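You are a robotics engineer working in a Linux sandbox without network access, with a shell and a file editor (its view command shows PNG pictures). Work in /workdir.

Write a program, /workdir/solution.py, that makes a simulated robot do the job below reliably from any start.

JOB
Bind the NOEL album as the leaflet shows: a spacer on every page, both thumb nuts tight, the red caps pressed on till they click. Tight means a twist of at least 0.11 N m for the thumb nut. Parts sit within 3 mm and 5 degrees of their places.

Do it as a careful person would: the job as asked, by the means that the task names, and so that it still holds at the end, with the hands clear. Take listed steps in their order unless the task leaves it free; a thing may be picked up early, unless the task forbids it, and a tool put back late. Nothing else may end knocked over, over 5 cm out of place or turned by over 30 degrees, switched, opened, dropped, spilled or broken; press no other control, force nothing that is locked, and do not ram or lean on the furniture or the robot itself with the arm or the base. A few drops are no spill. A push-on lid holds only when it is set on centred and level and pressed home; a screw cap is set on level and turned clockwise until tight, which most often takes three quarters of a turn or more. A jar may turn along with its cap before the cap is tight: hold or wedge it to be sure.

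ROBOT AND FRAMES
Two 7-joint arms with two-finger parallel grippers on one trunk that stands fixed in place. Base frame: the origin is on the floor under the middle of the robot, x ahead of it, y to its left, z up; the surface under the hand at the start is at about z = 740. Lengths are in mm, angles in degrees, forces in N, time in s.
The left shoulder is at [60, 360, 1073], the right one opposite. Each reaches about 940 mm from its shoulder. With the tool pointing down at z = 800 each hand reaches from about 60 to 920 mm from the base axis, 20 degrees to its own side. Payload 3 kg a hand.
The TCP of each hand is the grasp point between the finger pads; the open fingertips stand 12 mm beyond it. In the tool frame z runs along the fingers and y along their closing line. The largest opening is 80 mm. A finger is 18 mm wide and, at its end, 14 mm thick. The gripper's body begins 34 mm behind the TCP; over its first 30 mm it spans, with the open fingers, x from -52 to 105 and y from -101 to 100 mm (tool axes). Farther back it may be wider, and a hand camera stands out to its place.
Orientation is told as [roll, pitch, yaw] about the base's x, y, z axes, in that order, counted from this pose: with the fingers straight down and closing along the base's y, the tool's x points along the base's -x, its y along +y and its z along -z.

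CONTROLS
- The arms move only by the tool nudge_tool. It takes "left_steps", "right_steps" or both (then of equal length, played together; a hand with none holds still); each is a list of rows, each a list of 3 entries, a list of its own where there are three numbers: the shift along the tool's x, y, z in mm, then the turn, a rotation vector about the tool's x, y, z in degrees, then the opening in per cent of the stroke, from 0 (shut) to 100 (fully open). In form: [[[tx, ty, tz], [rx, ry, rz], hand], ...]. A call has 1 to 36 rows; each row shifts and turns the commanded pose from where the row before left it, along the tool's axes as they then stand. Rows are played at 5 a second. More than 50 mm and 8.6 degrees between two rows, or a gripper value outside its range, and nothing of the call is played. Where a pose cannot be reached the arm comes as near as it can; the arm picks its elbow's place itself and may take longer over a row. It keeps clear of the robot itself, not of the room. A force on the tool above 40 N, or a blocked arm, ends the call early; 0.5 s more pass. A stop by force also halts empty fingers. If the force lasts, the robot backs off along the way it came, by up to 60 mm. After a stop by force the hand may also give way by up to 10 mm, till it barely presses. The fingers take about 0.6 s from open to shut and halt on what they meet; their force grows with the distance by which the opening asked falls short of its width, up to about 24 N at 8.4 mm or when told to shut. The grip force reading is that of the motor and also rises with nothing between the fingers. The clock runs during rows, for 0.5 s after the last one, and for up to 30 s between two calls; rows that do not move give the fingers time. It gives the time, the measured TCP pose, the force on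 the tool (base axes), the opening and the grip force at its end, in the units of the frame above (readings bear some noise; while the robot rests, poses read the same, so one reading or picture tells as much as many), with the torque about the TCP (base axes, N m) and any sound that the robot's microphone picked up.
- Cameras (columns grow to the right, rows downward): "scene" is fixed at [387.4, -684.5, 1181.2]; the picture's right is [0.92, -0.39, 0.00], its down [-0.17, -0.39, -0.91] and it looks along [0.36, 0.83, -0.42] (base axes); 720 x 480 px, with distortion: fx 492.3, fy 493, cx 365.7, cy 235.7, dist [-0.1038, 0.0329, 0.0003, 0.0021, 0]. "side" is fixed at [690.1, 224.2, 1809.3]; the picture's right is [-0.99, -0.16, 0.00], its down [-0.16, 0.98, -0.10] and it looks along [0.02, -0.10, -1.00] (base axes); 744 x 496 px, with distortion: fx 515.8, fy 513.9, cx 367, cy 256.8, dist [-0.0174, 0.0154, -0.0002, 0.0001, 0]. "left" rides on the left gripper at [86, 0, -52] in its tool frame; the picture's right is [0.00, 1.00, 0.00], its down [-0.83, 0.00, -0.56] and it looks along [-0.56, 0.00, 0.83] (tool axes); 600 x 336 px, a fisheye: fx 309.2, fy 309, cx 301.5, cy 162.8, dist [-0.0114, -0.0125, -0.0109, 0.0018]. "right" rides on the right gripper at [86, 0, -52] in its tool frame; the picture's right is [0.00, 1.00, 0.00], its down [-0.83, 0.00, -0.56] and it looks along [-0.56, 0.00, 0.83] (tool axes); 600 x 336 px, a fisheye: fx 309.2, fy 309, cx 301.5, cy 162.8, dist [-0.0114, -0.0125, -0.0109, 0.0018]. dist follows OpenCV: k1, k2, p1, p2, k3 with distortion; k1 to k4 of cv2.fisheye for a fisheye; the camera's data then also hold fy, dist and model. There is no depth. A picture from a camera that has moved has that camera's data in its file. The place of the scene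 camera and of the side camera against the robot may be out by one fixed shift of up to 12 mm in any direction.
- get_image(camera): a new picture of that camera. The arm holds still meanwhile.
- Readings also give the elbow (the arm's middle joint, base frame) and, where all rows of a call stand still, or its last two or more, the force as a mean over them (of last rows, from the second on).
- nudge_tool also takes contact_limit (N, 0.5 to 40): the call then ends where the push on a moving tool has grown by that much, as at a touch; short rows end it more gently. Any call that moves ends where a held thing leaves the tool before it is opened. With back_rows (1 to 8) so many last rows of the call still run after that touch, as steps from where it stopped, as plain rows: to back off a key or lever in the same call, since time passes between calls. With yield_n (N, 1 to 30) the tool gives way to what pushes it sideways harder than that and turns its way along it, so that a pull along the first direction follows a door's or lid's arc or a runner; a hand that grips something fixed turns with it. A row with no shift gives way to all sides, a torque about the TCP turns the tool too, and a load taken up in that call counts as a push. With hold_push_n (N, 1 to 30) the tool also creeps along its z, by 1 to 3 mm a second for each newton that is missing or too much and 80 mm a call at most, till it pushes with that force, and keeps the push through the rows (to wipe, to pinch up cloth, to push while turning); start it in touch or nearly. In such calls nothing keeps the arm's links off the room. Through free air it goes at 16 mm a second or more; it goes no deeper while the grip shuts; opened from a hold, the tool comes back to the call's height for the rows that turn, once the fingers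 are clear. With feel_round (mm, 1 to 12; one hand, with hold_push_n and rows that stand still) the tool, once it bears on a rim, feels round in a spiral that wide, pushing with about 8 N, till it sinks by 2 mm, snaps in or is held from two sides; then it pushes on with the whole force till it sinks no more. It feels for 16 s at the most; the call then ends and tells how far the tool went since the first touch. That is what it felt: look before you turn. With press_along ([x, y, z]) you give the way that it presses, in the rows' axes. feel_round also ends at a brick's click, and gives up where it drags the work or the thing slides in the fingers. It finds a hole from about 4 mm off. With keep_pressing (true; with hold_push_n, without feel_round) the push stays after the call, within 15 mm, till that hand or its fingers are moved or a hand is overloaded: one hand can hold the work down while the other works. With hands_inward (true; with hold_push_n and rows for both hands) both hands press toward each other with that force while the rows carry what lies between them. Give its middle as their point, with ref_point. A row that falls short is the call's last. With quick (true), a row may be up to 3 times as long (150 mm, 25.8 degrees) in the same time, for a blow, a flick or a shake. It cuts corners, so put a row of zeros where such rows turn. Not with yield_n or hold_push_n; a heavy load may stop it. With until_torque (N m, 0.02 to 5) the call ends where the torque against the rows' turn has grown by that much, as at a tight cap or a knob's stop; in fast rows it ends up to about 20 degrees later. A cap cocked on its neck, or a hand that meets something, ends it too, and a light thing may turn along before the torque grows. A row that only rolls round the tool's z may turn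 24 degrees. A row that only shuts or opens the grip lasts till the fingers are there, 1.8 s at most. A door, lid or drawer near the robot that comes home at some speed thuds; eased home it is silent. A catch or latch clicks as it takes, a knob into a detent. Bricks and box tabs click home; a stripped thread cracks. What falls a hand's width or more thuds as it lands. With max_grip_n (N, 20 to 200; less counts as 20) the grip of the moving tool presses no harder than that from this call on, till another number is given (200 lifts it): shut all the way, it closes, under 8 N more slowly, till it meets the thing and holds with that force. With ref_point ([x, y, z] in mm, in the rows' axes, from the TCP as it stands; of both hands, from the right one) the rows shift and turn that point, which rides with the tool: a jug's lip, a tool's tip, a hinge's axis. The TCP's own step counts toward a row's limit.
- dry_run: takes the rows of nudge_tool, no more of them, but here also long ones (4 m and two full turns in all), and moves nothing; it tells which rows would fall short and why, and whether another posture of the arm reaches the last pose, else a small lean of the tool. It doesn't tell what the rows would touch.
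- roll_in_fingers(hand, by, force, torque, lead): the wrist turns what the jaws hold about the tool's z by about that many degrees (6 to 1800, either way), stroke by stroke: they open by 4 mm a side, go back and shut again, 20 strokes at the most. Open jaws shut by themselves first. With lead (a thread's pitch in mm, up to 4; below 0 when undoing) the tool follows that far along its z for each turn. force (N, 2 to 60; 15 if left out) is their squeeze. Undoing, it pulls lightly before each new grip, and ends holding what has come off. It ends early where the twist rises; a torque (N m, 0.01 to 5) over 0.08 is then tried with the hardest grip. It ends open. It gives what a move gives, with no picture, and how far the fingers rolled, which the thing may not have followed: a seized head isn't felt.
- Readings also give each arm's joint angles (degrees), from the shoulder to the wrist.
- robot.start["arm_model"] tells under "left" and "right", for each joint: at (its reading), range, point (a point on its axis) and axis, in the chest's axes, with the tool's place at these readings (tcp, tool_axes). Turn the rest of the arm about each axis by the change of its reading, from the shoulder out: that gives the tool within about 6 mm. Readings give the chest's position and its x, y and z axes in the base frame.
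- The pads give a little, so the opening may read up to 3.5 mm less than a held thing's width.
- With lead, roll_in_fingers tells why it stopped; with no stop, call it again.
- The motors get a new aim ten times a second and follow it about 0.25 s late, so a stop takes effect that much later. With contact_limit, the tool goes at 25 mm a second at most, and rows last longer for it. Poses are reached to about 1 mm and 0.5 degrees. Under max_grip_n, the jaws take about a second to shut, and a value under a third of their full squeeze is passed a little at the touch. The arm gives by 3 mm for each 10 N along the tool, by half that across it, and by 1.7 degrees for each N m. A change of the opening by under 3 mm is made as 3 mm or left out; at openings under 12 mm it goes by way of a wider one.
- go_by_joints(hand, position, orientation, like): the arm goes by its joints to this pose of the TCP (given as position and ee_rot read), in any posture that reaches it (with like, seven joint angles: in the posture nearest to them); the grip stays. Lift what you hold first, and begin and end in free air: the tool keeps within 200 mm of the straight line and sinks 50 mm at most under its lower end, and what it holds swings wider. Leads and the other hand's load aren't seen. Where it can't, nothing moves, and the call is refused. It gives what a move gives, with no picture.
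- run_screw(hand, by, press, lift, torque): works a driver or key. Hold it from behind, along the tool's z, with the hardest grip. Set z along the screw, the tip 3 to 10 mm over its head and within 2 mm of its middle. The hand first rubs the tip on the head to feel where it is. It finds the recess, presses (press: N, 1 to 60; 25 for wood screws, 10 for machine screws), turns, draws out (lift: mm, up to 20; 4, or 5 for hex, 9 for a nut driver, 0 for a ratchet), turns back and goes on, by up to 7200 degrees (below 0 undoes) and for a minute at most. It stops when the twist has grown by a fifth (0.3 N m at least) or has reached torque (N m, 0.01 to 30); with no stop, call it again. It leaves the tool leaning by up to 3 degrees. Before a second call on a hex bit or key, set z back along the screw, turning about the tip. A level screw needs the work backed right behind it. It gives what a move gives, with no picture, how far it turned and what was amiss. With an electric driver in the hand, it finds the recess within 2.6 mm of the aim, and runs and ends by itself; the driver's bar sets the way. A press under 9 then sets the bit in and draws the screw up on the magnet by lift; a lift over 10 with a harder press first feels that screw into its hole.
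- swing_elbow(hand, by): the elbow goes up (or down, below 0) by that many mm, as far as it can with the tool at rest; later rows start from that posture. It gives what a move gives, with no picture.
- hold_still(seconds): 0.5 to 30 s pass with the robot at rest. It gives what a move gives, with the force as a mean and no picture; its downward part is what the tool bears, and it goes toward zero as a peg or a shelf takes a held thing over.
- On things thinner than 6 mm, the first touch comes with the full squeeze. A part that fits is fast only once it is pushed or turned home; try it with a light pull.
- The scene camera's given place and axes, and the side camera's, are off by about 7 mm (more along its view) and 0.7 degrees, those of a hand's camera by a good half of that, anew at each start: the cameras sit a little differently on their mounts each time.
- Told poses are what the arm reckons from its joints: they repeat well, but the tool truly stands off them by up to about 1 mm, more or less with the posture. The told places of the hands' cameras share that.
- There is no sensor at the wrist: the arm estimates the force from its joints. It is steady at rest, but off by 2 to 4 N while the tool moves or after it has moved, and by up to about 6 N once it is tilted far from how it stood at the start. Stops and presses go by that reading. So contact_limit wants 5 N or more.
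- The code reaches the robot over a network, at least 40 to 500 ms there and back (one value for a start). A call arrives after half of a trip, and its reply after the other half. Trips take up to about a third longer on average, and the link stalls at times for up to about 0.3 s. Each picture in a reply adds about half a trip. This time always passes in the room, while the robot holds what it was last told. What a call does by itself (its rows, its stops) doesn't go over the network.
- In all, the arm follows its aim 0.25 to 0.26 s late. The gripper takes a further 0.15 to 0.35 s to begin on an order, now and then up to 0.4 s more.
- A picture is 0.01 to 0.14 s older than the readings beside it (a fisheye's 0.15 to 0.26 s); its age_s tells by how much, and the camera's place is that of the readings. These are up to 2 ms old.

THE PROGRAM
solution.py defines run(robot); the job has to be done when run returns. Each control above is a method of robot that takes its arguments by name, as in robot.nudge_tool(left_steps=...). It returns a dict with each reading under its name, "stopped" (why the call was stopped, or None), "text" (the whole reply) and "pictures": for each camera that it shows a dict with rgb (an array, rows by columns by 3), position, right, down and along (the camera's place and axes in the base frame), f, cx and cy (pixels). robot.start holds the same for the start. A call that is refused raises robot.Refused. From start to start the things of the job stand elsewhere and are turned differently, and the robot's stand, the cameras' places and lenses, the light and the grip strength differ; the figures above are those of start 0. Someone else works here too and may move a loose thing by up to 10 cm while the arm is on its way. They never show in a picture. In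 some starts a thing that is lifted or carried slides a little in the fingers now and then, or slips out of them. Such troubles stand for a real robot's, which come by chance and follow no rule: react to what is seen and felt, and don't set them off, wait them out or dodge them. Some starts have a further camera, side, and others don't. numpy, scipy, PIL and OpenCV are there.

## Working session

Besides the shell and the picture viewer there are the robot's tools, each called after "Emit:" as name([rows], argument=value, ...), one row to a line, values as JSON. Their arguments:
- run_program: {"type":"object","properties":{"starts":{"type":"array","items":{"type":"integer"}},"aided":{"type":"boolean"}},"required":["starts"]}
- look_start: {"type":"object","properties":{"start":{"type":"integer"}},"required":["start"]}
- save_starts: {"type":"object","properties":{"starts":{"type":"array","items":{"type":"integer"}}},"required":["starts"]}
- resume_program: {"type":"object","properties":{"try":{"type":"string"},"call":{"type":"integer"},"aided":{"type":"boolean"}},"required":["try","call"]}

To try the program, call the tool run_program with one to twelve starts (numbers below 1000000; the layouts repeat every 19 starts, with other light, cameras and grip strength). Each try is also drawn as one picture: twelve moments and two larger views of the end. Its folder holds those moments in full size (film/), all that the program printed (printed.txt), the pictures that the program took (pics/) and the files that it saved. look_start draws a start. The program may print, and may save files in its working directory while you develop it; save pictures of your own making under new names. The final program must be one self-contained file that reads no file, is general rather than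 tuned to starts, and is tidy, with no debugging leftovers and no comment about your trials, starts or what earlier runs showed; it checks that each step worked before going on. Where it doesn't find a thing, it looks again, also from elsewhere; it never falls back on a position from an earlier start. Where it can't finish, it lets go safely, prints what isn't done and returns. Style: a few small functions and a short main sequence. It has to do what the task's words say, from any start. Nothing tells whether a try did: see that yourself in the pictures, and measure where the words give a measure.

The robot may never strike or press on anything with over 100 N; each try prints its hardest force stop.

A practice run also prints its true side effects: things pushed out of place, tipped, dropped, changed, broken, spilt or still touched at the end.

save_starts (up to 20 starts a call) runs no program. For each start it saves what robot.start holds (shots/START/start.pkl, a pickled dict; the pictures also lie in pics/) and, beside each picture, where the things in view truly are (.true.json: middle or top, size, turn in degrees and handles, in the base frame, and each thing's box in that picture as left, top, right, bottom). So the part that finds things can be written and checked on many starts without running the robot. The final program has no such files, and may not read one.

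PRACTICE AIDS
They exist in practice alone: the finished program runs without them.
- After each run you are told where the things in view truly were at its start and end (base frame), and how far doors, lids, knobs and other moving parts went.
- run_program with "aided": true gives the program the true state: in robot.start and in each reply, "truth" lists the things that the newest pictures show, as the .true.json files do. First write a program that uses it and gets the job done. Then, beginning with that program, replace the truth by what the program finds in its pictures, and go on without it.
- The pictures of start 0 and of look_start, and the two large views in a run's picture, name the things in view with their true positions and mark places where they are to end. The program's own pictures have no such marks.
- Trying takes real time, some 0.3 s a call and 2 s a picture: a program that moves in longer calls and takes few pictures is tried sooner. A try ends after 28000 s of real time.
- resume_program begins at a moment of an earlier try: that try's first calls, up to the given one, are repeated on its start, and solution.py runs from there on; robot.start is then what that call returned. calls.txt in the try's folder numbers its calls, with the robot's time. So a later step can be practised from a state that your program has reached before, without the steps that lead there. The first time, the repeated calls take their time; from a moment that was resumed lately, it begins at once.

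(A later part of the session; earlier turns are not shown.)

```bash
cd /workdir && ls src && wc -l src/*.py && cat build.sh && cat src/a_geom.py
```

```text
a_geom.py
b_vision.py
base0.py
c_hand.py
d_bench.py
e1.py
e2.py
e3.py
e4.py
e5.py
e6.py
e_plan.py
f_job.py
x1.py
z_dev.py
  283 src/a_geom.py
  205 src/b_vision.py
   36 src/base0.py
  198 src/c_hand.py
  143 src/d_bench.py
   11 src/e1.py
   43 src/e2.py
   23 src/e3.py
    8 src/e4.py
   75 src/e5.py
   29 src/e6.py
  110 src/e_plan.py
  345 src/f_job.py
   24 src/x1.py
   77 src/z_dev.py
 1610 total
#!/bin/bash
# build.sh [dev|final] [extra files]
cd /workdir; m=$1; shift
if [ "$m" = final ]; then cat src/[a-h]_*.py > solution.py; else cat src/[a-h]_*.py src/z_dev.py "$@" > solution.py; fi
python3 -c "exec(compile(open('solution.py').read(),'solution.py','exec'))" && wc -l solution.py
"""Bind the NOEL album. Lengths are in mm, angles in degrees, poses are 4x4 matrices."""
import functools
import itertools
from dataclasses import dataclass

import cv2
import numpy as np
from scipy import ndimage, optimize
from scipy.spatial.transform import Rotation

inv, norm = np.linalg.inv, np.linalg.norm


class Trouble(Exception):
    """A step did not go as planned."""


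# ------------------------------------------------------------------ poses

def shift(x=0.0, y=0.0, z=0.0):
    pose = np.eye(4)
    pose[:3, 3] = x, y, z
    return pose


def spin(x=0.0, y=0.0, z=0.0):
    pose = np.eye(4)
    pose[:3, :3] = Rotation.from_rotvec([x, y, z], degrees=True).as_matrix()
    return pose


def step(six):
    return shift(*six[:3]) @ spin(*six[3:])


def six_of(pose):
    return np.r_[pose[:3, 3], Rotation.from_matrix(pose[:3, :3]).as_rotvec(degrees=True)]


def frame(point, yaw=0.0):
    return shift(*point) @ spin(z=yaw)


def carry(pose, points):
    return np.asarray(points, float) @ pose[:3, :3].T + pose[:3, 3]


def about(point, turn):
    """The motion that applies a turn about a fixed point."""
    return shift(*point) @ turn @ shift(*-np.asarray(point))


def lean_and_yaw(pose):
    """Split an orientation into spin(*lean) @ spin(z=yaw), with a level lean vector."""
    axis = np.cross([0, 0, 1], pose[:3, 2])
    lean = axis / (norm(axis) + 1e-12) * tilt_of(pose)
    level = spin(*-lean) @ pose
    return lean, np.degrees(np.arctan2(level[1, 0], level[0, 0]))


def tilt_of(pose):
    return np.degrees(np.arccos(np.clip(pose[2, 2], -1, 1)))


def yaw_of(pose):
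    return np.degrees(np.arctan2(pose[1, 0], pose[0, 0]))


def levelled(pose):
    return frame(pose[:3, 3], yaw_of(pose))


def wrap(angle):
    return (angle + 180) % 360 - 180


DOWN = spin(y=180)  # turns a frame with z up into a tool frame that points down


# ------------------------------------------------------------------ the kit

BOARD_TOP, TABLE_TOP = 746.0, 740.0  # each hand shifts its heights so that these hold
BOARD_SIZE, GRID = (840, 300), 25.4
REST = 7.0            # height of the rests on which the flat parts are laid out
PITCH = 21.0          # half the distance between two holes, posts or brads
POST, BRAD = 36.0, 7.0  # their heights
BRADS = (32.0, 74.0)  # how far the brads stand from the front cover's holes
PEGS = ((355, -117), (305, -117), (330, -74), (280, -74))  # on the board, from its middle
BLUE, WHITE, DARK = (88, 120, 145), (240, 238, 228), (25, 28, 30)


@dataclass(eq=False)
class Flat:
    """A flat part. Its origin is on its top face between the holes; x runs to the free end."""
    name: str
    ends: tuple
    half: float
    thick: float
    colour: tuple
    corner: float = 4.0
    holes: tuple = ((0, -PITCH), (0, PITCH))
    photo: tuple = None
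    raised: tuple = ()
    pose: np.ndarray = None

    @property
    def middle(self):
        return sum(self.ends) / 2

    @property
    def centre(self):
        return carry(self.pose, [self.middle, 0, 0])

    @property
    def width(self):
        return 2 * self.half

    @property
    def extent(self):
        return self.ends, (-self.half, self.half), (-self.thick, 0)

    def boxes(self):
        """Boxes that cover the part, each as x from, x to, y from, y to and top."""
        return [(*self.ends, -self.half, self.half, 0), *self.raised]


@dataclass(eq=False)
class Knob:
    """A nut or a cap. Its origin is at its mouth; z runs to the closed end."""
    name: str
    radius: float
    height: float
    pose: np.ndarray = None

    @property
    def centre(self):
        return carry(self.pose, [0, 0, self.height / 2])

    @property
    def width(self):
        return 2 * self.radius

    @property
    def extent(self):
        return (-self.radius, self.radius), (-self.radius, self.radius), (0, self.height)

    @property
    def upright(self):
        return tilt_of(self.pose) < 20

    def posed(self, point, yaw, tilt, clear=0.0):
        """Its pose over a point of the floor, with the closed end tilted toward yaw."""
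        rise = self.height / 2 * abs(np.cos(np.radians(tilt))) + self.radius * np.sin(np.radians(tilt))
        return frame(point, yaw) @ shift(z=rise + clear) @ spin(y=tilt) @ shift(z=-self.height / 2)


def page(letter, length, colour):
    photo = (18, length - 46)
    return Flat(f"page {letter}", (-12, length - 12), 30, 3, colour, photo=photo, raised=[(*photo, -22, 22, 3)])


def make_kit():
    jig = [(4, 34, -41, 41, 1.2), (174, 204, -41, 41, 1.2), (-23, 231, -13, 13, 1.2)]
    posts = [(-3, 3, y - 3, y + 3, POST) for y in (-PITCH, PITCH)]
    back = Flat("back cover", (-12, 220), 30, 2, (175, 70, 75), corner=0.1, holes=(), raised=jig + posts)
    pages = [page("L", 228, (65, 135, 80)), page("E", 196, (215, 135, 135)),
             page("O", 164, (115, 165, 210)), page("N", 132, (215, 175, 80))]
    spacers = [Flat("spacer", (-12, 12), 30, 4, (220, 190, 140)) for _ in pages]
    cover = Flat("front cover", (-12, 88), 30, 3, (220, 212, 208), raised=[(x - 3, x + 3, -3, 3, BRAD) for x in BRADS])
    label = Flat("label", (-29, 29), 14, 2, (215, 185, 100), corner=9,
                 holes=((-PITCH, 0), (PITCH, 0)))
    return back, pages, spacers, cover, label


def ring(centre, radius, z, count):
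    """Points and tangents of a level circle."""
    a = (np.arange(count) + 0.5) * 2 * np.pi / count
    return np.c_[centre[0] + radius * np.cos(a), centre[1] + radius * np.sin(a), np.full(count, z),
                 -np.sin(a), np.cos(a), np.zeros(count)]


def line(a, b, spacing=2.0):
    a, b = np.array(a, float), np.array(b, float)
    count = max(1, int(norm(b - a) / spacing))
    points = a + np.outer((np.arange(count) + 0.5) / count, b - a)
    return np.c_[points, np.tile((b - a) / norm(b - a), (count, 1))]


def outline(ends, half, corner, z):
    """Points and tangents of a rounded rectangle, anticlockwise."""
    (x0, x1), y, r = ends, half, corner
    pieces = [line((x0 + r, -y, z), (x1 - r, -y, z)), line((x1, r - y, z), (x1, y - r, z)),
              line((x1 - r, y, z), (x0 + r, y, z)), line((x0, y - r, z), (x0, r - y, z))]
    count = int(r * 0.8)
    if count:
        for k, centre in enumerate([(x1 - r, y - r), (x0 + r, y - r), (x0 + r, r - y), (x1 - r, r - y)]):
            pieces.append(ring(centre, r, z, 4 * count)[k * count:(k + 1) * count])
    return np.vstack(pieces)


def facing(edges, eye):
    """Those edge points of an anticlockwise outline whose wall the eye sees."""
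    outward = np.c_[edges[:, 4], -edges[:, 3]]
    return edges[(outward * (eye[:2] - edges[:, :2])).sum(1) > 0]


def flanks(centre, radius, z0, z1, eye, spacing=1.0):
    """The two lines along which an upright cylinder stands out against its background."""
    to_eye = eye[:2] - centre
    a = np.arctan2(to_eye[1], to_eye[0])
    b = np.arccos(min(1.0, radius / norm(to_eye)))
    feet = [centre + radius * np.array([np.cos(c), np.sin(c)]) for c in (a - b, a + b)]
    return np.vstack([line((*foot, z0), (*foot, z1), spacing) for foot in feet])


def flat_edges(part, eye):
    """The edges of a flat part as seen from eye (in its frame), as rows of point and tangent."""
    pieces = [outline(part.ends, part.half, part.corner, 0),
              facing(outline(part.ends, part.half, part.corner, -part.thick), eye)]
    pieces += [ring(hole, 2.9, 0, 24) for hole in part.holes]
    if part.photo:
        pieces += [outline(part.photo, 22, 0.1, 3), facing(outline(part.photo, 22, 0.1, 0), eye)]
    if part.name == "label":
        pieces += [outline((-13.5, 13.5), 10.5, 1.5, 0)]
    if part.name == "back cover":
        pieces += [post_edges(eye, 2)]
    if part.name == "front cover":
        pieces += [piece for x in BRADS for piece in (flanks(np.array([x, 0]), 2.2, 0.5, BRAD - 1, eye), ring((x, 0), 1.6, BRAD, 12))]
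    return np.vstack(pieces)


def post_edges(eye, bottom):
    pieces = []
    for post in np.array([[0, -PITCH], [0, PITCH]]):
        tip = ring(post, 1.6, POST, 12)
        pieces += [flanks(post, 2.5, bottom, POST - 1.5, eye), facing(tip, 2 * np.r_[post, 0] - eye)]
    return np.vstack(pieces)


def knob_edges(knob, eye):
    r, h, axis, bevel = knob.radius, knob.height, np.zeros(2), 0.14 * knob.radius
    pieces = [flanks(axis, r, 1, h - bevel, eye), facing(ring(axis, r, h - bevel, 40), eye)]
    if eye[2] > h:
        pieces += [ring(axis, r - bevel, h, 48)]
    if eye[2] < 0:
        pieces += [ring(axis, r - 0.3, 0, 48), ring(axis, 2.7, 0, 16)]
    else:
        pieces += [facing(ring(axis, r, 0.3, 24), eye)]
    return np.vstack(pieces)


def edges_of(part):
    return lambda eye: (knob_edges if isinstance(part, Knob) else flat_edges)(part, eye)


def sketch(part, res, rim):
    """A rough picture of a flat part on the board, from above; rows run along its x."""
    fine = 4
    size = np.ceil(np.array([part.ends[1] - part.ends[0] + 2 * rim, 2 * (part.half + rim)]) / res).astype(int)
    x, y = [(np.arange(n * fine) - (n * fine - 1) / 2) * res / fine for n in size]
    x, y = np.meshgrid(x + part.middle, y, indexing="ij")

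    def box(x0, x1, y0, y1):
        return (x > x0) & (x < x1) & (y > y0) & (y < y1)

    picture = np.full(x.shape + (3,), BLUE, np.float32) * 0.85
    picture[box(*part.ends, -part.half, part.half)] = part.colour
    if part.photo:
        x0, x1 = part.photo
        picture[box(x0, x1, -22, 22)] = WHITE
        picture[box(x0 + 1.5, x1 - 1.5, -20.5, 20.5)] = 150, 120, 70
        picture[box(x0 + 1.5, x1 - 1.5, -20.5, -9)] = 85, 70, 60
        picture[box(x1 + 5, x1 + 30, -20, 20)] = (np.array(part.colour) + WHITE) / 2
    if part.name == "label":
        picture[box(-13.5, 13.5, -10.5, 10.5)] = WHITE
        picture[np.hypot(x, y) < 7.5] = 220, 150, 150
    if part.name == "back cover":
        x, y = np.abs(x - part.middle), np.abs(y)
        picture[box(71, 101, 30.5, 40.5) | box(116.5, 126.5, -1, 13.5)] = 225, 180, 115
    for hole in part.holes:
        picture[np.hypot(x - hole[0], y - hole[1]) < 3] = DARK
    return cv2.resize(picture, tuple(size[::-1]), interpolation=cv2.INTER_AREA)
```

```bash
cd /workdir && cat src/b_vision.py src/c_hand.py
```

```text
# ------------------------------------------------------------------ seeing

class View:
    """A picture of a hand camera, with the poses of that camera and of its tool."""

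    def __init__(self, picture, camera, tool, width):
        self.lens = picture
        self.rgb = picture["rgb"].astype(np.float32)
        self.camera, self.tool, self.gradients = camera, tool, {}
        rows, columns = self.rgb.shape[:2]
        self.clear = np.zeros((rows, columns), np.uint8)
        cv2.circle(self.clear, (columns // 2, rows // 2), int(1.02 * picture["f"]), 1, -1)
        self.clear[:2] = self.clear[-2:] = self.clear[:, :2] = self.clear[:, -2:] = 0
        for side in (-1, 1):
            for xs, ys, zs in (((-10, 10), (-0.5, 15.5), (-9, 13)), ((-13, 13), (7, 29), (-45, -8))):
                self.hide(tool, xs, side * np.add(ys, width / 2), zs)

    def hide(self, pose, xs, ys, zs):
        """Leave out what a box covers."""
        points = list(itertools.product(np.linspace(*xs, 8), np.linspace(*ys, 4), zs))
        cv2.fillConvexPoly(self.clear, cv2.convexHull(self.project(carry(pose, points)).astype(np.int32)), 0)

    def bend(self, angle):
        return angle * (1 + sum(k * angle ** (2 * i + 2) for i, k in enumerate(self.lens["dist"])))

    def project(self, points, camera=None):
        q = carry(inv(self.camera if camera is None else camera), points)
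        r = np.hypot(q[..., 0], q[..., 1]) + 1e-9
        scale = self.bend(np.minimum(np.arctan2(r, q[..., 2]), 1.3)) / r
        return np.stack([self.lens["f"] * scale * q[..., 0] + self.lens["cx"],
                         self.lens["fy"] * scale * q[..., 1] + self.lens["cy"]], -1)

    def onto(self, pixels, height):
        """The points at a height that these pixels show."""
        xy = (np.asarray(pixels, float) - [self.lens["cx"], self.lens["cy"]]) / [self.lens["f"], self.lens["fy"]]
        bent = angle = norm(xy, axis=-1, keepdims=True) + 1e-9
        for _ in range(6):
            angle = angle * bent / self.bend(angle)
        rays = np.concatenate([xy / bent * np.sin(angle), np.cos(angle)], -1) @ self.camera[:3, :3].T
        return self.camera[:3, 3] + rays * (height - self.camera[2, 3]) / rays[..., 2:]

    def sample(self, image, pixels, how=cv2.INTER_LINEAR):
        pixels = pixels.astype(np.float32)
        return cv2.remap(image, pixels[..., 0], pixels[..., 1], how)

    def sees(self, pixels):
        return self.sample(self.clear, np.atleast_3d(pixels.T).T, cv2.INTER_NEAREST).reshape(pixels.shape[:-1]) > 0

    def plan(self, pose, half, res):
        """The picture laid onto the xy plane of pose: image, where it is valid, and its points."""
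        x, y = np.meshgrid(*[np.arange(-int(h / res), int(h / res) + 1) * res for h in half], indexing="ij")
        points = carry(pose, np.stack([x, y, 0 * x], -1))
        pixels = self.project(points)
        spread = res * self.lens["f"] / abs(self.camera[2, 3] - pose[2, 3])
        rgb = cv2.GaussianBlur(self.rgb, (0, 0), 0.35 * spread) if spread > 1.5 else self.rgb
        return self.sample(rgb, pixels), self.sees(pixels), points

    def eye(self, pose):
        return carry(inv(pose), self.camera[:3, 3])

    def contrast(self, blur):
        """Colour gradients along columns and rows, relative to the brightness nearby."""
        if blur not in self.gradients:
            smooth = cv2.GaussianBlur(self.rgb, (0, 0), blur)
            level = cv2.GaussianBlur(self.rgb.mean(2), (0, 0), 5)[..., None] + 25
            self.gradients[blur] = [np.gradient(smooth, axis=axis) / level for axis in (1, 0)]
        return self.gradients[blur]


def edge_pixels(view, edges, pose):
    """Where edge points lie in the picture, and their normals there."""
    pixels = view.project(carry(pose, edges[:, :3]))
    along = view.project(carry(pose, edges[:, :3] + 0.1 * edges[:, 3:])) - pixels
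    along /= norm(along, axis=1, keepdims=True) + 1e-9
    return pixels, along[:, ::-1] * [1, -1]


def edge_strength(view, contrast, pixels, normals):
    """The colour step across the normals, less a part of the step along them."""
    gu, gv = (view.sample(g, pixels) for g in contrast)
    nu, nv = normals[..., :1], normals[..., 1:]
    return np.maximum(norm(gu * nu + gv * nv, axis=-1) - 0.7 * norm(gu * nv - gv * nu, axis=-1), 0)


def search(view, model, pose, reach, count=5):
    """Of the poses within reach (six bounds, in the part's axes), those most backed by edges."""
    edges = model(view.eye(pose))
    pixels, normals = edge_pixels(view, edges, pose)
    near = view.sees(pixels)
    if near.sum() < 12:
        return [pose]
    keep = np.flatnonzero(near)[::1 + near.sum() // 260]
    points, normals, contrast = edges[keep, :3], normals[keep], view.contrast(1.5)
    grain = 3.0 * norm(view.eye(pose)) / view.lens["f"]
    strides = [grain] * 3 + [np.degrees(grain / np.percentile(norm(points, axis=1), 70))] * 3
    axes = [np.linspace(-r, r, 2 * int(np.ceil(r / s)) + 1) for r, s in zip(reach, strides)]
    shifts, scores = np.array(list(itertools.product(*axes[:3]))), []
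    for turn in itertools.product(*axes[3:]):
        pixels = view.project(carry(pose, carry(spin(*turn), points) + shifts[:, None]))
        strength = edge_strength(view, contrast, pixels, normals) * view.sees(pixels)
        scores.append((strength / (strength + 0.03)).mean(1))
    scores = np.array(scores).T.reshape([len(axis) for axis in axes])
    tops = np.argwhere(scores == ndimage.maximum_filter(scores, 3))
    tops = tops[np.argsort(-scores[tuple(tops.T)])[:count]]
    return [pose @ step([axis[i] for axis, i in zip(axes, top)]) for top in tops]


def refine(views, model, pose, doubt):
    """Pull a pose onto the edges nearby. Gives it with the share of the edges that agree."""
    start, offsets = pose, np.arange(-7, 7.1, 0.25)
    contrasts = [view.contrast(0.9) for view in views]
    prior = np.diag(1 / np.square(doubt))
    for blur in (2.5, 1.8, 1.2, 0.8, 0.6):
        slopes, peaks = [], []
        for view, contrast in zip(views, contrasts):
            edges = model(view.eye(pose))
            edges = edges[view.sees(view.project(carry(pose, edges[:, :3])))]
            if len(edges) < 12:
                return start, 0.0
            pixels, normals = edge_pixels(view, edges, pose)
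            moved = [view.project(carry(pose @ step(d), edges[:, :3])) - pixels for d in 0.01 * np.eye(6)]
            slopes.append(np.stack([(m * normals).sum(1) for m in moved], 1) / 0.01)
            s = edge_strength(view, contrast, pixels[:, None] + offsets[:, None] * normals[:, None], normals[:, None])
            s = ndimage.gaussian_filter1d(s, 1.5, axis=1)
            peaks.append((s == ndimage.maximum_filter1d(s, 7, axis=1)) * s ** 2 / (s ** 2 + 0.025 ** 2))
        slopes, peaks, change = np.vstack(slopes), np.vstack(peaks), np.zeros(6)
        for _ in range(8):
            pull = peaks * np.exp(-0.5 * ((offsets - (slopes @ change)[:, None]) / blur) ** 2)
            total = pull.sum(1)
            weight, target = total / (total + 0.25), pull @ offsets / (total + 1e-9)
            change = np.linalg.solve(slopes.T @ (weight[:, None] * slopes) / 4 + prior,
                                     slopes.T @ (weight * target) / 4 - prior @ six_of(inv(start) @ pose))
        pose = pose @ step(change)
    agree = peaks * np.exp(-0.5 * (offsets - (slopes @ change)[:, None]) ** 2)
    return pose, float(agree.max(1).mean())


def fit(view, model, pose, reach, doubt):
    return max((refine([view], model, guess, doubt) for guess in search(view, model, pose, reach)),
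               key=lambda result: result[1])


def blueness(image):
    return np.log((image[..., 2] + 8) / (image[..., 0] + 8))


def crossings(view, pose):
    """Points near pose where two lines of the board's grid cross; pose gives their direction."""
    res = 0.5
    image, valid, points = view.plan(pose, (110, 110), res)
    grey = np.log(image.sum(2) + 10)
    across = -ndimage.gaussian_filter(grey, (1.6, 8), order=(2, 0))
    along = -ndimage.gaussian_filter(grey, (8, 1.6), order=(0, 2))
    bare = ndimage.minimum_filter(valid & (blueness(cv2.blur(image, (5, 5))) > 0.04), 25, mode="constant")
    both = np.minimum(across, along)
    found = []
    for i, j in np.argwhere((both == ndimage.maximum_filter(both, 31)) & (both > 0.003) & bare):
        peak = [(a - c) / (2 * (a - 2 * b + c) - 1e-9) for a, b, c in (across[i - 1:i + 2, j], along[i, j - 1:j + 2])]
        if max(np.abs(peak)) < 1.5:
            found.append(points[i, j] + pose[:3, :2] @ peak * res)
    return np.array(found).reshape(-1, 3)


def match(view, part, centre, yaws, count):
    """Rough poses of a flat part near centre, best first, with their likeness to its sketch."""
    res = 2.0 if part.photo or not part.holes else 1.5
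    template = cv2.GaussianBlur(sketch(part, res, 7 if part.holes else 14), (0, 0), 0.7)
    image, valid, points = view.plan(frame(centre), (290, 290), res)
    image[~valid] = np.median(image[valid], 0) if valid.any() else 0
    size, middle = image.shape[0], (np.array(template.shape[:2]) - 1) / 2
    found = []
    for yaw in yaws:
        turn = cv2.getRotationMatrix2D(((size - 1) / 2,) * 2, -yaw, 1)
        turned = cv2.warpAffine(image, turn, (size, size), borderMode=cv2.BORDER_REPLICATE)
        for flip in (0, 180):
            likeness = cv2.matchTemplate(turned, template[::-1, ::-1].copy() if flip else template, cv2.TM_CCOEFF_NORMED)
            for _ in range(count + 1):
                _, best, _, (j, i) = cv2.minMaxLoc(likeness)
                cv2.circle(likeness, (j, i), int(20 / res), -1, -1)
                x, y = (np.array([i, j]) + middle - (size - 1) / 2) * res
                found.append((best, frame(centre, yaw) @ shift(x, y) @ spin(z=flip)))
    kept = []
    for likeness, pose in sorted(found, key=lambda f: -f[0]):
        if all(norm(pose[:2, 3] - other[:2, 3]) > 22 for _, other in kept):
            kept.append((likeness, pose))
        if len(kept) == count:
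            break
    return [(likeness, pose @ shift(-part.middle)) for likeness, pose in kept]



def blobs(image, regions):
    """Small things that stand out from plain regions of a plan at 1 mm a cell: strength, cell, is red."""
    colours = np.log(image + 15)
    strange = np.zeros(image.shape[:2])
    for region in filter(np.any, regions):
        nearest = ndimage.distance_transform_edt(~region, return_distances=False, return_indices=True)
        plain = cv2.medianBlur(((colours[tuple(nearest)] - 2.5) * 80).astype(np.uint8), 45) / 80 + 2.506
        odd = cv2.GaussianBlur(colours, (0, 0), 1) - plain
        strange[region] = np.minimum(np.abs(odd.mean(2)) + 3 * odd.std(2), 0.3)[region]
    strength = cv2.GaussianBlur(strange, (0, 0), 4.5) - cv2.GaussianBlur(strange, (0, 0), 11)
    red = cv2.GaussianBlur(colours[..., 0] - colours[..., 1], (0, 0), 2.5) > 0.4
    tops = (strength == ndimage.maximum_filter(strength, 17)) & (strength > 0.015)
    return zip(strength[tops], map(tuple, np.argwhere(tops)), red[tops])

# ------------------------------------------------------------------ the hands

ARM, WRIST, OFFSET = 719.4, 207.0, 88.0  # shoulder to wrist; wrist to TCP along and across the tool
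FINGER = 12.0                            # the fingertips stand this far beyond the TCP


class Hand:
    """One arm with its gripper and its camera."""

    def __init__(self, robot, name):
        self.robot, self.name = robot, name
        self.side = 1 if name == "left" else -1
        self.shoulder = np.add(robot.start["chest position"], robot.start["arm_model"][name]["point"][0])
        self.mount, self.rise = np.eye(4), 0.0
        self.opening, self.parked = 80.0, False
        self.read(robot.start)

    def read(self, reply):
        self.reply = reply
        pose = shift(*reply[self.name + "_position"])
        pose[:3, :3] = Rotation.from_euler("xyz", reply[self.name + "_ee_rot"], degrees=True).as_matrix()
        self.pose = shift(z=self.rise) @ pose @ DOWN
        self.width = reply[self.name + "_width"]
        self.force = np.array(reply[self.name + "_force"])
        return reply["stopped"]

    def view(self, picture):
        camera = shift(*picture["position"])
        camera[:3, :3] = Rotation.from_matrix(np.c_[picture["right"], picture["down"], picture["along"]]).as_matrix()
        return View(picture, shift(z=self.rise) @ camera @ self.mount, self.pose, self.width)

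    def look(self):
        return self.view(self.robot.get_image(camera=self.name)["pictures"][self.name])

    def heading(self, point):
        """The direction from the shoulder to a point."""
        return np.degrees(np.arctan2(point[1] - self.shoulder[1], point[0] - self.shoulder[0]))

    def twist(self, pose):
        """How far the last joint stands from the middle of its range, which is 164 either way."""
        return wrap(lean_and_yaw(pose @ DOWN)[1] - self.heading(pose[:3, 3]) + 45 * self.side)

    def slack(self, pose):
        """By how much the arm is longer than this pose needs."""
        to_shoulder = self.shoulder + [0, 0, self.rise] - carry(pose, [0, 0, -WRIST])
        along = to_shoulder @ pose[:3, 2]
        return ARM - np.hypot(along, np.sqrt(to_shoulder @ to_shoulder - along ** 2) - OFFSET)

    def can(self, pose, leeway=0.0):
        return self.slack(pose) >= 6 - 2 * leeway and abs(self.twist(pose)) <= 156 + 4 * leeway

    def leaning(self, pose, pivot=None, most=12.0):
        """The pose, leant about the pivot toward the shoulder as far as the arm's length asks."""
        pivot = pose[:3, 3] if pivot is None else pivot
        axis = carry(spin(z=self.heading(pivot)), [0, -1, 0])
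        for angle in np.arange(0, most + 0.1, 0.25):
            leant = about(pivot, spin(*axis * angle)) @ pose
            if self.slack(leant) >= 6:
                break
        return leant

    def path(self, start, goal, pace):
        """Poses on a straight line, turning the way that the wrist allows."""
        (lean0, yaw0), (lean1, _) = lean_and_yaw(start @ DOWN), lean_and_yaw(goal @ DOWN)
        turn = (self.twist(goal) + self.heading(goal[:3, 3])) - (self.twist(start) + self.heading(start[:3, 3]))
        way = goal[:3, 3] - start[:3, 3]
        count = int(np.ceil(max(norm(way) / pace, np.hypot(turn, norm(lean1 - lean0)) / 7.5, 1e-6)))
        shares = np.arange(1, count + 1) / count
        if count > 2:
            shares = np.r_[0.4 / count, shares[:-1], 1 - 0.4 / count, 1]
        return [shift(*start[:3, 3] + s * way) @ spin(*lean0 + s * (lean1 - lean0)) @ spin(z=yaw0 + s * turn) @ DOWN
                for s in shares]

    def play(self, poses, **options):
        """Run through the poses. Gives the reason if that ended early."""
        poses = [self.pose] + list(poses)
        sixes = [six_of(inv(a) @ b).round(3).tolist() for a, b in zip(poses, poses[1:])]
        rows = [[six[:3], six[3:], self.opening / 0.8] for six in sixes]
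        for i in range(0, len(rows), 36):
            if self.read(self.robot.nudge_tool(**{self.name + "_steps": rows[i:i + 36]}, **options)):
                break
        return self.reply["stopped"]

    def move(self, *goals, pace=40.0, rest=0):
        poses = [self.pose]
        for goal in goals:
            poses += self.path(poses[-1], goal, pace)
        if self.play(poses[1:] + poses[-1:] * rest):
            raise Trouble(self.reply["stopped"])
        if norm(self.pose[:3, 3] - poses[-1][:3, 3]) > 8:
            raise Trouble(f"the {self.name} hand fell short of its goal")

    def feel(self, goal, limit=8.0, pace=4.0, rest=2):
        """Move slowly toward the goal. Tells whether something was touched on the way."""
        poses = self.path(self.pose, goal, pace)
        return bool(self.play(poses + poses[-1:] * rest, contact_limit=limit))

    def lift(self, height, pace=12.0):
        self.move(shift(z=height) @ self.pose, pace=pace, rest=2)

    def travel(self, goal, height):
        """Go to the goal by way of a height, and come to rest there."""
        way = [shift(z=height - pose[2, 3]) @ pose for pose in (self.pose, goal) if pose[2, 3] < height - 1]
        self.move(*way, goal, rest=2)

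    def settle(self, point, target, within=0.4):
        """Shift until a point that rides with the tool stands at the target."""
        for _ in range(4):
            miss = target - carry(self.pose, point)
            if norm(miss[:2]) < within and abs(miss[2]) < 2 * within:
                break
            self.move(shift(*miss) @ self.pose, rest=1)

    def grip(self, opening):
        self.opening = float(np.clip(opening, 0, 80))
        self.play([self.pose])

    def park(self):
        if not self.parked:
            self.travel(frame((560, 420 * self.side, 900), -30 * self.side) @ DOWN, 850)
        self.parked = True


@functools.cache
def underside(width, opening):
    """Points of the hand that face the table, for the fingers' sweep from an opening to a width."""
    def patch(xs, ys, z, spacing):
        return list(itertools.product(*[np.linspace(*r, int(np.ptp(r) / spacing) + 2) for r in (xs, ys)], [z]))

    points = patch((-9, 9), (width / 2, opening / 2 + 14), FINGER, 3) + patch((-13, 13), (width / 2 + 7, opening / 2 + 29), -8, 5)
    points += patch((-30, 30), (0, 100), -34, 7) + patch((-52, -30), (0, 40), -41, 7)
    points += patch((30, 93), (0, 30), -45, 7) + patch((110, 110), (0, 30), -69, 7)
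    return np.vstack([points, np.multiply(points, [1, -1, 1])])


def find_board(views):
    """The middle of the blue board, turned along its length."""
    votes = 0
    for view in views:
        image, valid, points = view.plan(frame((750, 0, BOARD_TOP)), (400, 800), 4)
        blue = blueness(cv2.blur(image, (3, 3)))
        limit = np.mean(np.percentile(blue[valid], [50, 95]))
        votes = votes + valid * np.where(blue > limit, 1.0, -0.6) / (norm(points - view.camera[:3, 3], axis=2) / 400) ** 2
    best = []
    for yaw in range(-135, -44, 3):
        shape = cv2.boxPoints(((120, 120), (BOARD_SIZE[1] / 4, BOARD_SIZE[0] / 4), -yaw))
        kernel = cv2.fillConvexPoly(np.zeros((241, 241), np.float32), shape.astype(np.int32), 1)
        score = cv2.filter2D(np.clip(votes, -1, 1).astype(np.float32), -1, kernel, borderType=cv2.BORDER_CONSTANT)
        best.append((score.max(), tuple(points.reshape(-1, 3)[score.argmax()]), yaw))
    return frame(*max(best)[1:])


def calibrate(hand, spot):
    """Find the camera's true seat on the hand, and the board's height, from the grid around spot."""
    sightings, lattice, guess = [], spot, np.zeros(12)

    def misses(x):
        return np.concatenate([(view.project(carry(lattice @ step(x[6:]), nodes), view.camera @ step(x[:6])) - pixels).ravel()
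                               for view, nodes, pixels in sightings] + [x * [0.1, 0.1, 0.1, 1, 1, 1, 0, 0, 0.02, 3, 3, 0]])

    for turn, pitch in ((0, 0), (45, 25), (90, 0), (135, -10), (170, 25)):
        goal = frame(spot[:3, 3] + [0, 0, 85], hand.heading(spot[:3, 3]) - hand.side * turn) @ spin(y=pitch) @ DOWN
        hand.travel(goal, 830)
        told = hand.look()
        view = View(told.lens, told.camera @ step(guess[:6]), told.tool, hand.width)
        points = crossings(view, lattice @ step(guess[6:]))
        if len(points) < 8:
            continue
        if not sightings:
            lattice = first_lattice(view, points, lattice)
        pixels = view.project(points)
        local = carry(inv(lattice @ step(guess[6:])), view.onto(pixels, (lattice @ step(guess[6:]))[2, 3]))
        phase = np.angle(np.exp(2j * np.pi * local / GRID).mean(0)) * GRID / (2 * np.pi)
        sightings.append((told, np.round((local - phase) / GRID) * GRID * [1, 1, 0], pixels))
        result = optimize.least_squares(misses, guess, loss="cauchy", f_scale=0.7)
        guess = result.x
    if len(sightings) < 4 or np.median(np.abs(result.fun)) > 0.6:
        raise Trouble(f"the {hand.name} camera could not be calibrated")
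    hand.mount = hand.mount @ step(guess[:6])
    hand.rise += BOARD_TOP - (lattice @ step(guess[6:]))[2, 3]
    hand.read(hand.reply)
    return yaw_of(lattice @ step(guess[6:]))


def first_lattice(view, points, rough):
    """The grid's height, direction and one of its crossings, from the steps between crossings."""
    steps = (points[:, None] - points)[..., :2].reshape(-1, 2)
    steps = steps[np.abs(norm(steps, axis=1) / GRID - 1) < 0.22]
    if len(steps) < 8:
        raise Trouble("the board's grid is not in view")
    eye = view.camera[:3, 3]
    points = eye + (points - eye) * GRID / np.median(norm(steps, axis=1))
    yaw = yaw_of(rough) + np.median(wrap(4 * (np.degrees(np.arctan2(steps[:, 1], steps[:, 0])) - yaw_of(rough)))) / 4
    pose = frame(points.mean(0), yaw)
    phase = np.angle(np.exp(2j * np.pi * carry(inv(pose), points) / GRID).mean(0))
    return pose @ shift(*phase[:2] * GRID / (2 * np.pi))
```

```bash
cd /workdir && cat src/d_bench.py src/e_plan.py
```

```text
# ------------------------------------------------------------------ the bench

def box_corners(pose, box, margin):
    x0, x1, y0, y1, top = box
    return carry(pose, [(x0 - margin, y0 - margin, top), (x1 + margin, y0 - margin, top),
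                        (x1 + margin, y1 + margin, top), (x0 - margin, y1 + margin, top)])


def covers_of(part, margin):
    """Level polygons that cover a part from above."""
    if isinstance(part, Flat):
        return [box_corners(part.pose, box, margin) for box in part.boxes()]
    radius = part.radius if part.upright else np.hypot(part.radius, part.height / 2)
    top = part.centre[2] + (part.height / 2 if part.upright else part.radius)
    return [ring(part.centre, radius + margin, top, 16)[:, :3]]


def relief(polygons):
    """A function that tells the height of the highest polygon, or of the table, at any points."""
    heights, corner = np.full((900, 2000), TABLE_TOP, np.float32), np.array([300, -1000])
    for polygon in sorted(polygons, key=lambda p: p[:, 2].max()):
        cells = np.round(16 * (polygon[:, :2] - corner))[:, ::-1].astype(np.int32)
        cv2.fillConvexPoly(heights, cells, polygon[:, 2].max(), shift=4)

    def height(points):
        cells = np.clip(np.round(points[..., :2] - corner).astype(int), 0, np.subtract(heights.shape, 1))
        return heights[cells[..., 0], cells[..., 1]]
    return height


def zone(parts, margin):
    """A function that tells which points lie on or beside any of the parts."""
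    height = relief([polygon for part in parts for polygon in covers_of(part, margin)])
    return lambda points: height(points) > TABLE_TOP


class Bench:
    """What is known about the things on the table."""

    def __init__(self, pose):
        self.board = Flat("board", (-420, 420), 150, 6, BLUE, corner=0.1, holes=(), pose=pose)
        self.back, self.pages, self.spacers, self.cover, self.label = make_kit()
        self.flats = [self.back, *self.pages, self.cover, *self.spacers, self.label]
        self.nuts = [Knob("thumb nut", 8.5, 12) for _ in range(2)]
        self.caps = [Knob("cap", 7, 9) for _ in range(2)]
        self.knobs = self.nuts + self.caps
        self.rests, self.row, self.bound, self.barren = [], [], [self.back], []

    def known(self, without=()):
        return [part for part in self.flats + self.knobs + self.rests if part.pose is not None and part not in without]

    def ground(self, without=(), margin=1.5):
        parts = [self.board, *self.known(without)]
        return relief([polygon for part in parts for polygon in covers_of(part, margin)])

    def inside(self, points):
        """How far points lie within the board's edge."""
        return (np.divide(BOARD_SIZE, 2) - np.abs(carry(inv(self.board.pose), points)[..., :2])).min(-1)

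    def floor(self, point):
        """The point of the board or the table under a point."""
        return np.r_[point[:2], BOARD_TOP if self.inside(point) > 0 else TABLE_TOP]

    def note_rests(self):
        """The board has pegs, and rests that stay behind when the flat parts are taken."""
        self.rests = [Flat("peg", (-2, 2), 2, 4, BLUE, pose=self.board.pose @ shift(x, y, 4)) for x, y in PEGS]
        for part in self.flats[1:]:
            if part.pose is not None and part.pose[2, 3] > BOARD_TOP + REST:
                x, y = (6, 13) if part in self.spacers else (0.35 * np.ptp(part.ends), part.half - 8)
                pose = frame((*part.centre[:2], BOARD_TOP + REST), yaw_of(part.pose))
                self.rests.append(Flat("rest", (-x, x), y, REST, BLUE, pose=pose))
                self.row += self.rests[-1:] * (part in self.spacers)

    def find_flats(self, views, wanted, yaws=range(0, 180, 5)):
        """Give the wanted flat parts their poses from pictures taken from above."""
        found = []
        for part in {part.name: part for part in wanted}.values():
            count = 2 + sum(part.name == other.name for other in self.flats)
            height = BOARD_TOP + part.thick + REST * (part is not self.back)
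            for view in views:
                centre = view.onto([view.lens["cx"], view.lens["cy"]], height)
                for likeness, rough in match(view, part, centre, yaws, count):
                    if likeness > 0.35 and self.near(carry(rough, [part.middle, 0, 0])):
                        pose, agreed = fit(view, edges_of(part), rough, (4, 4, 0, 0, 0, 3), (4, 4, 3, 0.3, 0.3, 3))
                        range_ = norm(view.eye(pose @ shift(part.middle))[:2])
                        found.append((likeness + agreed - range_ / 1500, part.name, pose))
        for score, name, pose in sorted(found, key=lambda f: -f[0]):
            part = next((part for part in wanted if part.name == name and part.pose is None), None)
            if part and score > 0.85 and not self.overlaps(part, pose):
                part.pose = levelled(pose)

    def near(self, point):
        """Whether a point lies on the board or on the table beside it, short of the leaflet."""
        x, y, _ = carry(inv(self.board.pose), point)
        return abs(x) < self.board.ends[1] + 110 and -self.board.half - 45 < y < self.board.half + 12

    def overlaps(self, part, pose):
        line_points = carry(pose, [(x, 0, 0) for x in np.linspace(part.ends[0] + 6, part.ends[1] - 6, 12)])
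        return zone(self.known(self.knobs + self.rests), 0)(line_points).mean() > 0.3

    def knob_spots(self, views, without=()):
        """Where unknown nuts and caps may be, likeliest first, as (point, is red)."""
        found, taken = [], zone(self.known(without), 3)
        for view in views:
            centre = view.onto([view.lens["cx"], view.lens["cy"]], BOARD_TOP)
            image, valid, points = view.plan(frame(centre), (260, 300), 1.0)
            free = valid & ~taken(points) & ~taken(view.onto(view.project(points), BOARD_TOP + REST + 3))
            inside = self.inside(points)
            for strength, cell, red in blobs(image, [free & (inside > 3), free & (inside < -3)]):
                point = view.onto(view.project(points[cell]), self.floor(points[cell])[2] + 8)
                if self.near(point):
                    doubt = norm(point[:2] - centre[:2]) / 300 + max(0, -inside[cell] - 32) / 15
                    found.append((strength / (1 + doubt), self.floor(point), red))
        spots = []
        for strength, point, red in sorted(found, key=lambda f: -f[0]):
            if strength > 0.025 and all(norm(point[:2] - other[:2]) > 14 for other, _ in spots):
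                spots.append((point, red))
        return spots

    def find_knobs(self, views, wanted):
        """Give the wanted nuts and caps rough poses from pictures taken from above."""
        for point, red in self.knob_spots(views):
            knob = next((knob for knob in wanted if knob.pose is None and (knob in self.caps) == red), None)
            if knob and all(norm(point[:2] - other[:2]) > 8 for other in self.barren):
                knob.pose = frame(point)

    def move_album(self, motion):
        for part in self.bound:
            part.pose = motion @ part.pose

    def busy(self, without):
        """A function that tells which points the fingers or a flat part may yet need."""
        loose = [part for part in self.flats if part.pose is not None and part not in self.bound + without]
        beside, lane = zone(loose + [self.back], 34), zone(self.row, 56 if set(loose) & set(self.pages) else 0)
        return lambda points: beside(points) | lane(points)

    def free_spots(self, part):
        """Points of the board with room for the fingers all round, those in easy reach of both hands first."""
        points = carry(self.board.pose, [(x, y, 0) for x in range(-390, 391, 15) for y in range(-120, 121, 15)])
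        points = points[~zone(self.known([part]), 26)(points) & ~self.busy([part])(points)]
        return sorted(points, key=lambda point: point[0] + 0.7 * abs(point[1]))


# ------------------------------------------------------------------ choosing grips and places

SPARE = 12.0  # the fingers open this much wider than a part before they take it


def gap(ground, tool, part):
    """How far a hand that is about to grip the part stands above the things under it."""
    points = carry(tool, underside(part.width, part.width + SPARE))
    return (points[:, 2] - ground(points)).min()


@functools.cache
def flat_grips(part, final):
    """Tool poses in a flat part's frame, handiest first. A final grip keeps the holes in view."""
    long = part.ends[1] > 50
    if final:
        best, spots = (46, range(22, 53, 6)) if long else (0, [0])
    else:
        best, spots = part.middle, range(part.ends[0] + 12, part.ends[1] - 11, 6)
    grips = []
    for x, flip, roll, pitch, lap in itertools.product(spots, (0,) if final else (0, 180), (0, 1.5, -1.5, 3, -3, 4.5, -4.5),
                                                       (0, 5, -5), (2.5, 1, -0.8)):
        sink = part.thick + lap + part.half * abs(np.sin(np.radians(roll)))
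        cost = abs(x - best) / 15 + abs(roll) + abs(pitch) / 4 + (2.5 - lap) ** 2 / 2 + flip / 1000
        grips.append((cost, shift(x, 0, -sink) @ spin(roll, pitch) @ spin(z=flip) @ shift(z=FINGER) @ DOWN))
    return [grip for _, grip in sorted(grips, key=lambda g: g[0])]


@functools.cache
def knob_grips(knob, tilt, final):
    """Tool poses in the frame of a nut or cap that stands at a tilt, handiest first."""
    grips, middle = [], shift(z=knob.height / 2)
    if tilt:
        for lean, flip, depth in itertools.product((38, 32, 25), (0, 180), (2.5, 1)):
            pose = middle @ spin(y=lean - tilt) @ spin(z=flip) @ shift(z=FINGER - depth) @ DOWN
            grips.append((-lean / 10 - depth, pose))
    else:
        for yaw, pitch, aside, tips in itertools.product(range(0, 360, 15), (0, 4, 8, 12, 20), (0,) if final else (0, 4, -4, 6, -6),
                                                         (2.5, 3.5, 5.5, 7)):
            if tips <= knob.height - 5:
                pose = spin(z=yaw) @ shift(z=tips) @ spin(y=pitch) @ shift(aside, 0, FINGER) @ DOWN
                grips.append((pitch / 5 + abs(aside) + (tips - 2.5) ** 2 / 2, pose))
    return [grip for _, grip in sorted(grips, key=lambda g: g[0])]


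def grips_for(part, pose, final):
    if isinstance(part, Flat):
        return flat_grips(part, final)
    tilt = 90 * round(tilt_of(pose) / 90)
    return [] if tilt and final else knob_grips(part, tilt, final)


def serves(hand, ground, part, tool, leeway=0.0):
    return hand.can(tool, leeway) and gap(ground, tool, part) >= 0.6 - leeway


def final_grip(hand, ground, part, pose, seats):
    """The handiest grip with which a hand can take a part from a pose to one of its seats."""
    for grip in grips_for(part, pose, True):
        if hand.can(pose @ grip) and any(hand.can(seat @ grip) for seat in seats) and serves(hand, ground, part, pose @ grip):
            return grip
    return None


def flat_stands(bench, part):
    """Poses in which a flat part lies firmly on the row of spacers and their rests, or else on the board."""
    ground = bench.ground([part], 0)
    taken = zone(bench.known([part] + bench.row + [spacer for spacer in bench.spacers if spacer not in bench.bound]), 5)
    local = np.array(list(itertools.product(np.arange(*part.ends, 2.0), np.arange(-part.half, part.half + 1, 2.0), [0])))
    level = frame((0, 0, 0), yaw_of(bench.back.pose))
    spots = [rest.centre + level[:3, 0] * along for along in sorted(range(-30, 30, 5), key=abs) for rest in bench.row]
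    for spot in spots + bench.free_spots(part):
        pose = shift(*spot[:2]) @ level @ shift(-part.middle)
        points = carry(pose, local)
        heights = ground(points)
        bearing = local[heights > heights.max() - 1.5] - [part.middle, 0, 0]
        margin = [min(20, np.ptp(part.ends) / 15), 6] if part.photo is None else [20, 6]
        if (bearing[:, :2].min(0) <= np.negative(margin)).all() and (bearing[:, :2].max(0) >= margin).all() and not taken(points).any():
            pose = shift(z=heights.max() + part.thick) @ pose
            yield pose, [pose]


def knob_stands(bench, knob):
    """Free places for a nut or cap: how it will stand there, and the poses in which it may be let go.

    One that lies or stands on its head is let go leaning, so that it tips over by a quarter turn in all."""
    tilt = 90 * round(tilt_of(knob.pose) / 90)
    yaws = yaw_of(knob.pose @ spin(y=-tilt)) + np.array(sorted(range(-180, 180, 15), key=abs))
    for spot in bench.free_spots(knob):
        yield knob.posed(spot, yaws[0], max(0, tilt - 90)), [knob.posed(spot, yaw, max(0, tilt - 62)) for yaw in yaws]


def relay_plan(bench, hands, binder, part, seats):
    """A hand, its grip, the pose to let go in and the pose that the part then takes.

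    From there the binding hand can take the part to one of its seats; with no seats, any free place will do."""
    ground, holders = bench.ground([part]), []
    for hand in hands:
        grips = (grip for grip in grips_for(part, part.pose, False) if serves(hand, ground, part, part.pose @ grip))
        holders += [(hand, grip) for grip in itertools.islice(grips, 40)]
    stands = (flat_stands if isinstance(part, Flat) else knob_stands)(bench, part)
    for stand, releases in itertools.islice(stands, 250 if holders else 0):
        reaching = [(hand, grip) for hand, grip in holders if hand.slack(stand @ DOWN) > -30]
        if reaching and (not seats or final_grip(binder, ground, part, stand, seats) is not None):
            for (hand, grip), release in itertools.product(reaching, releases):
                if serves(hand, ground, part, release @ grip):
                    return hand, grip, release, stand
    return None
```

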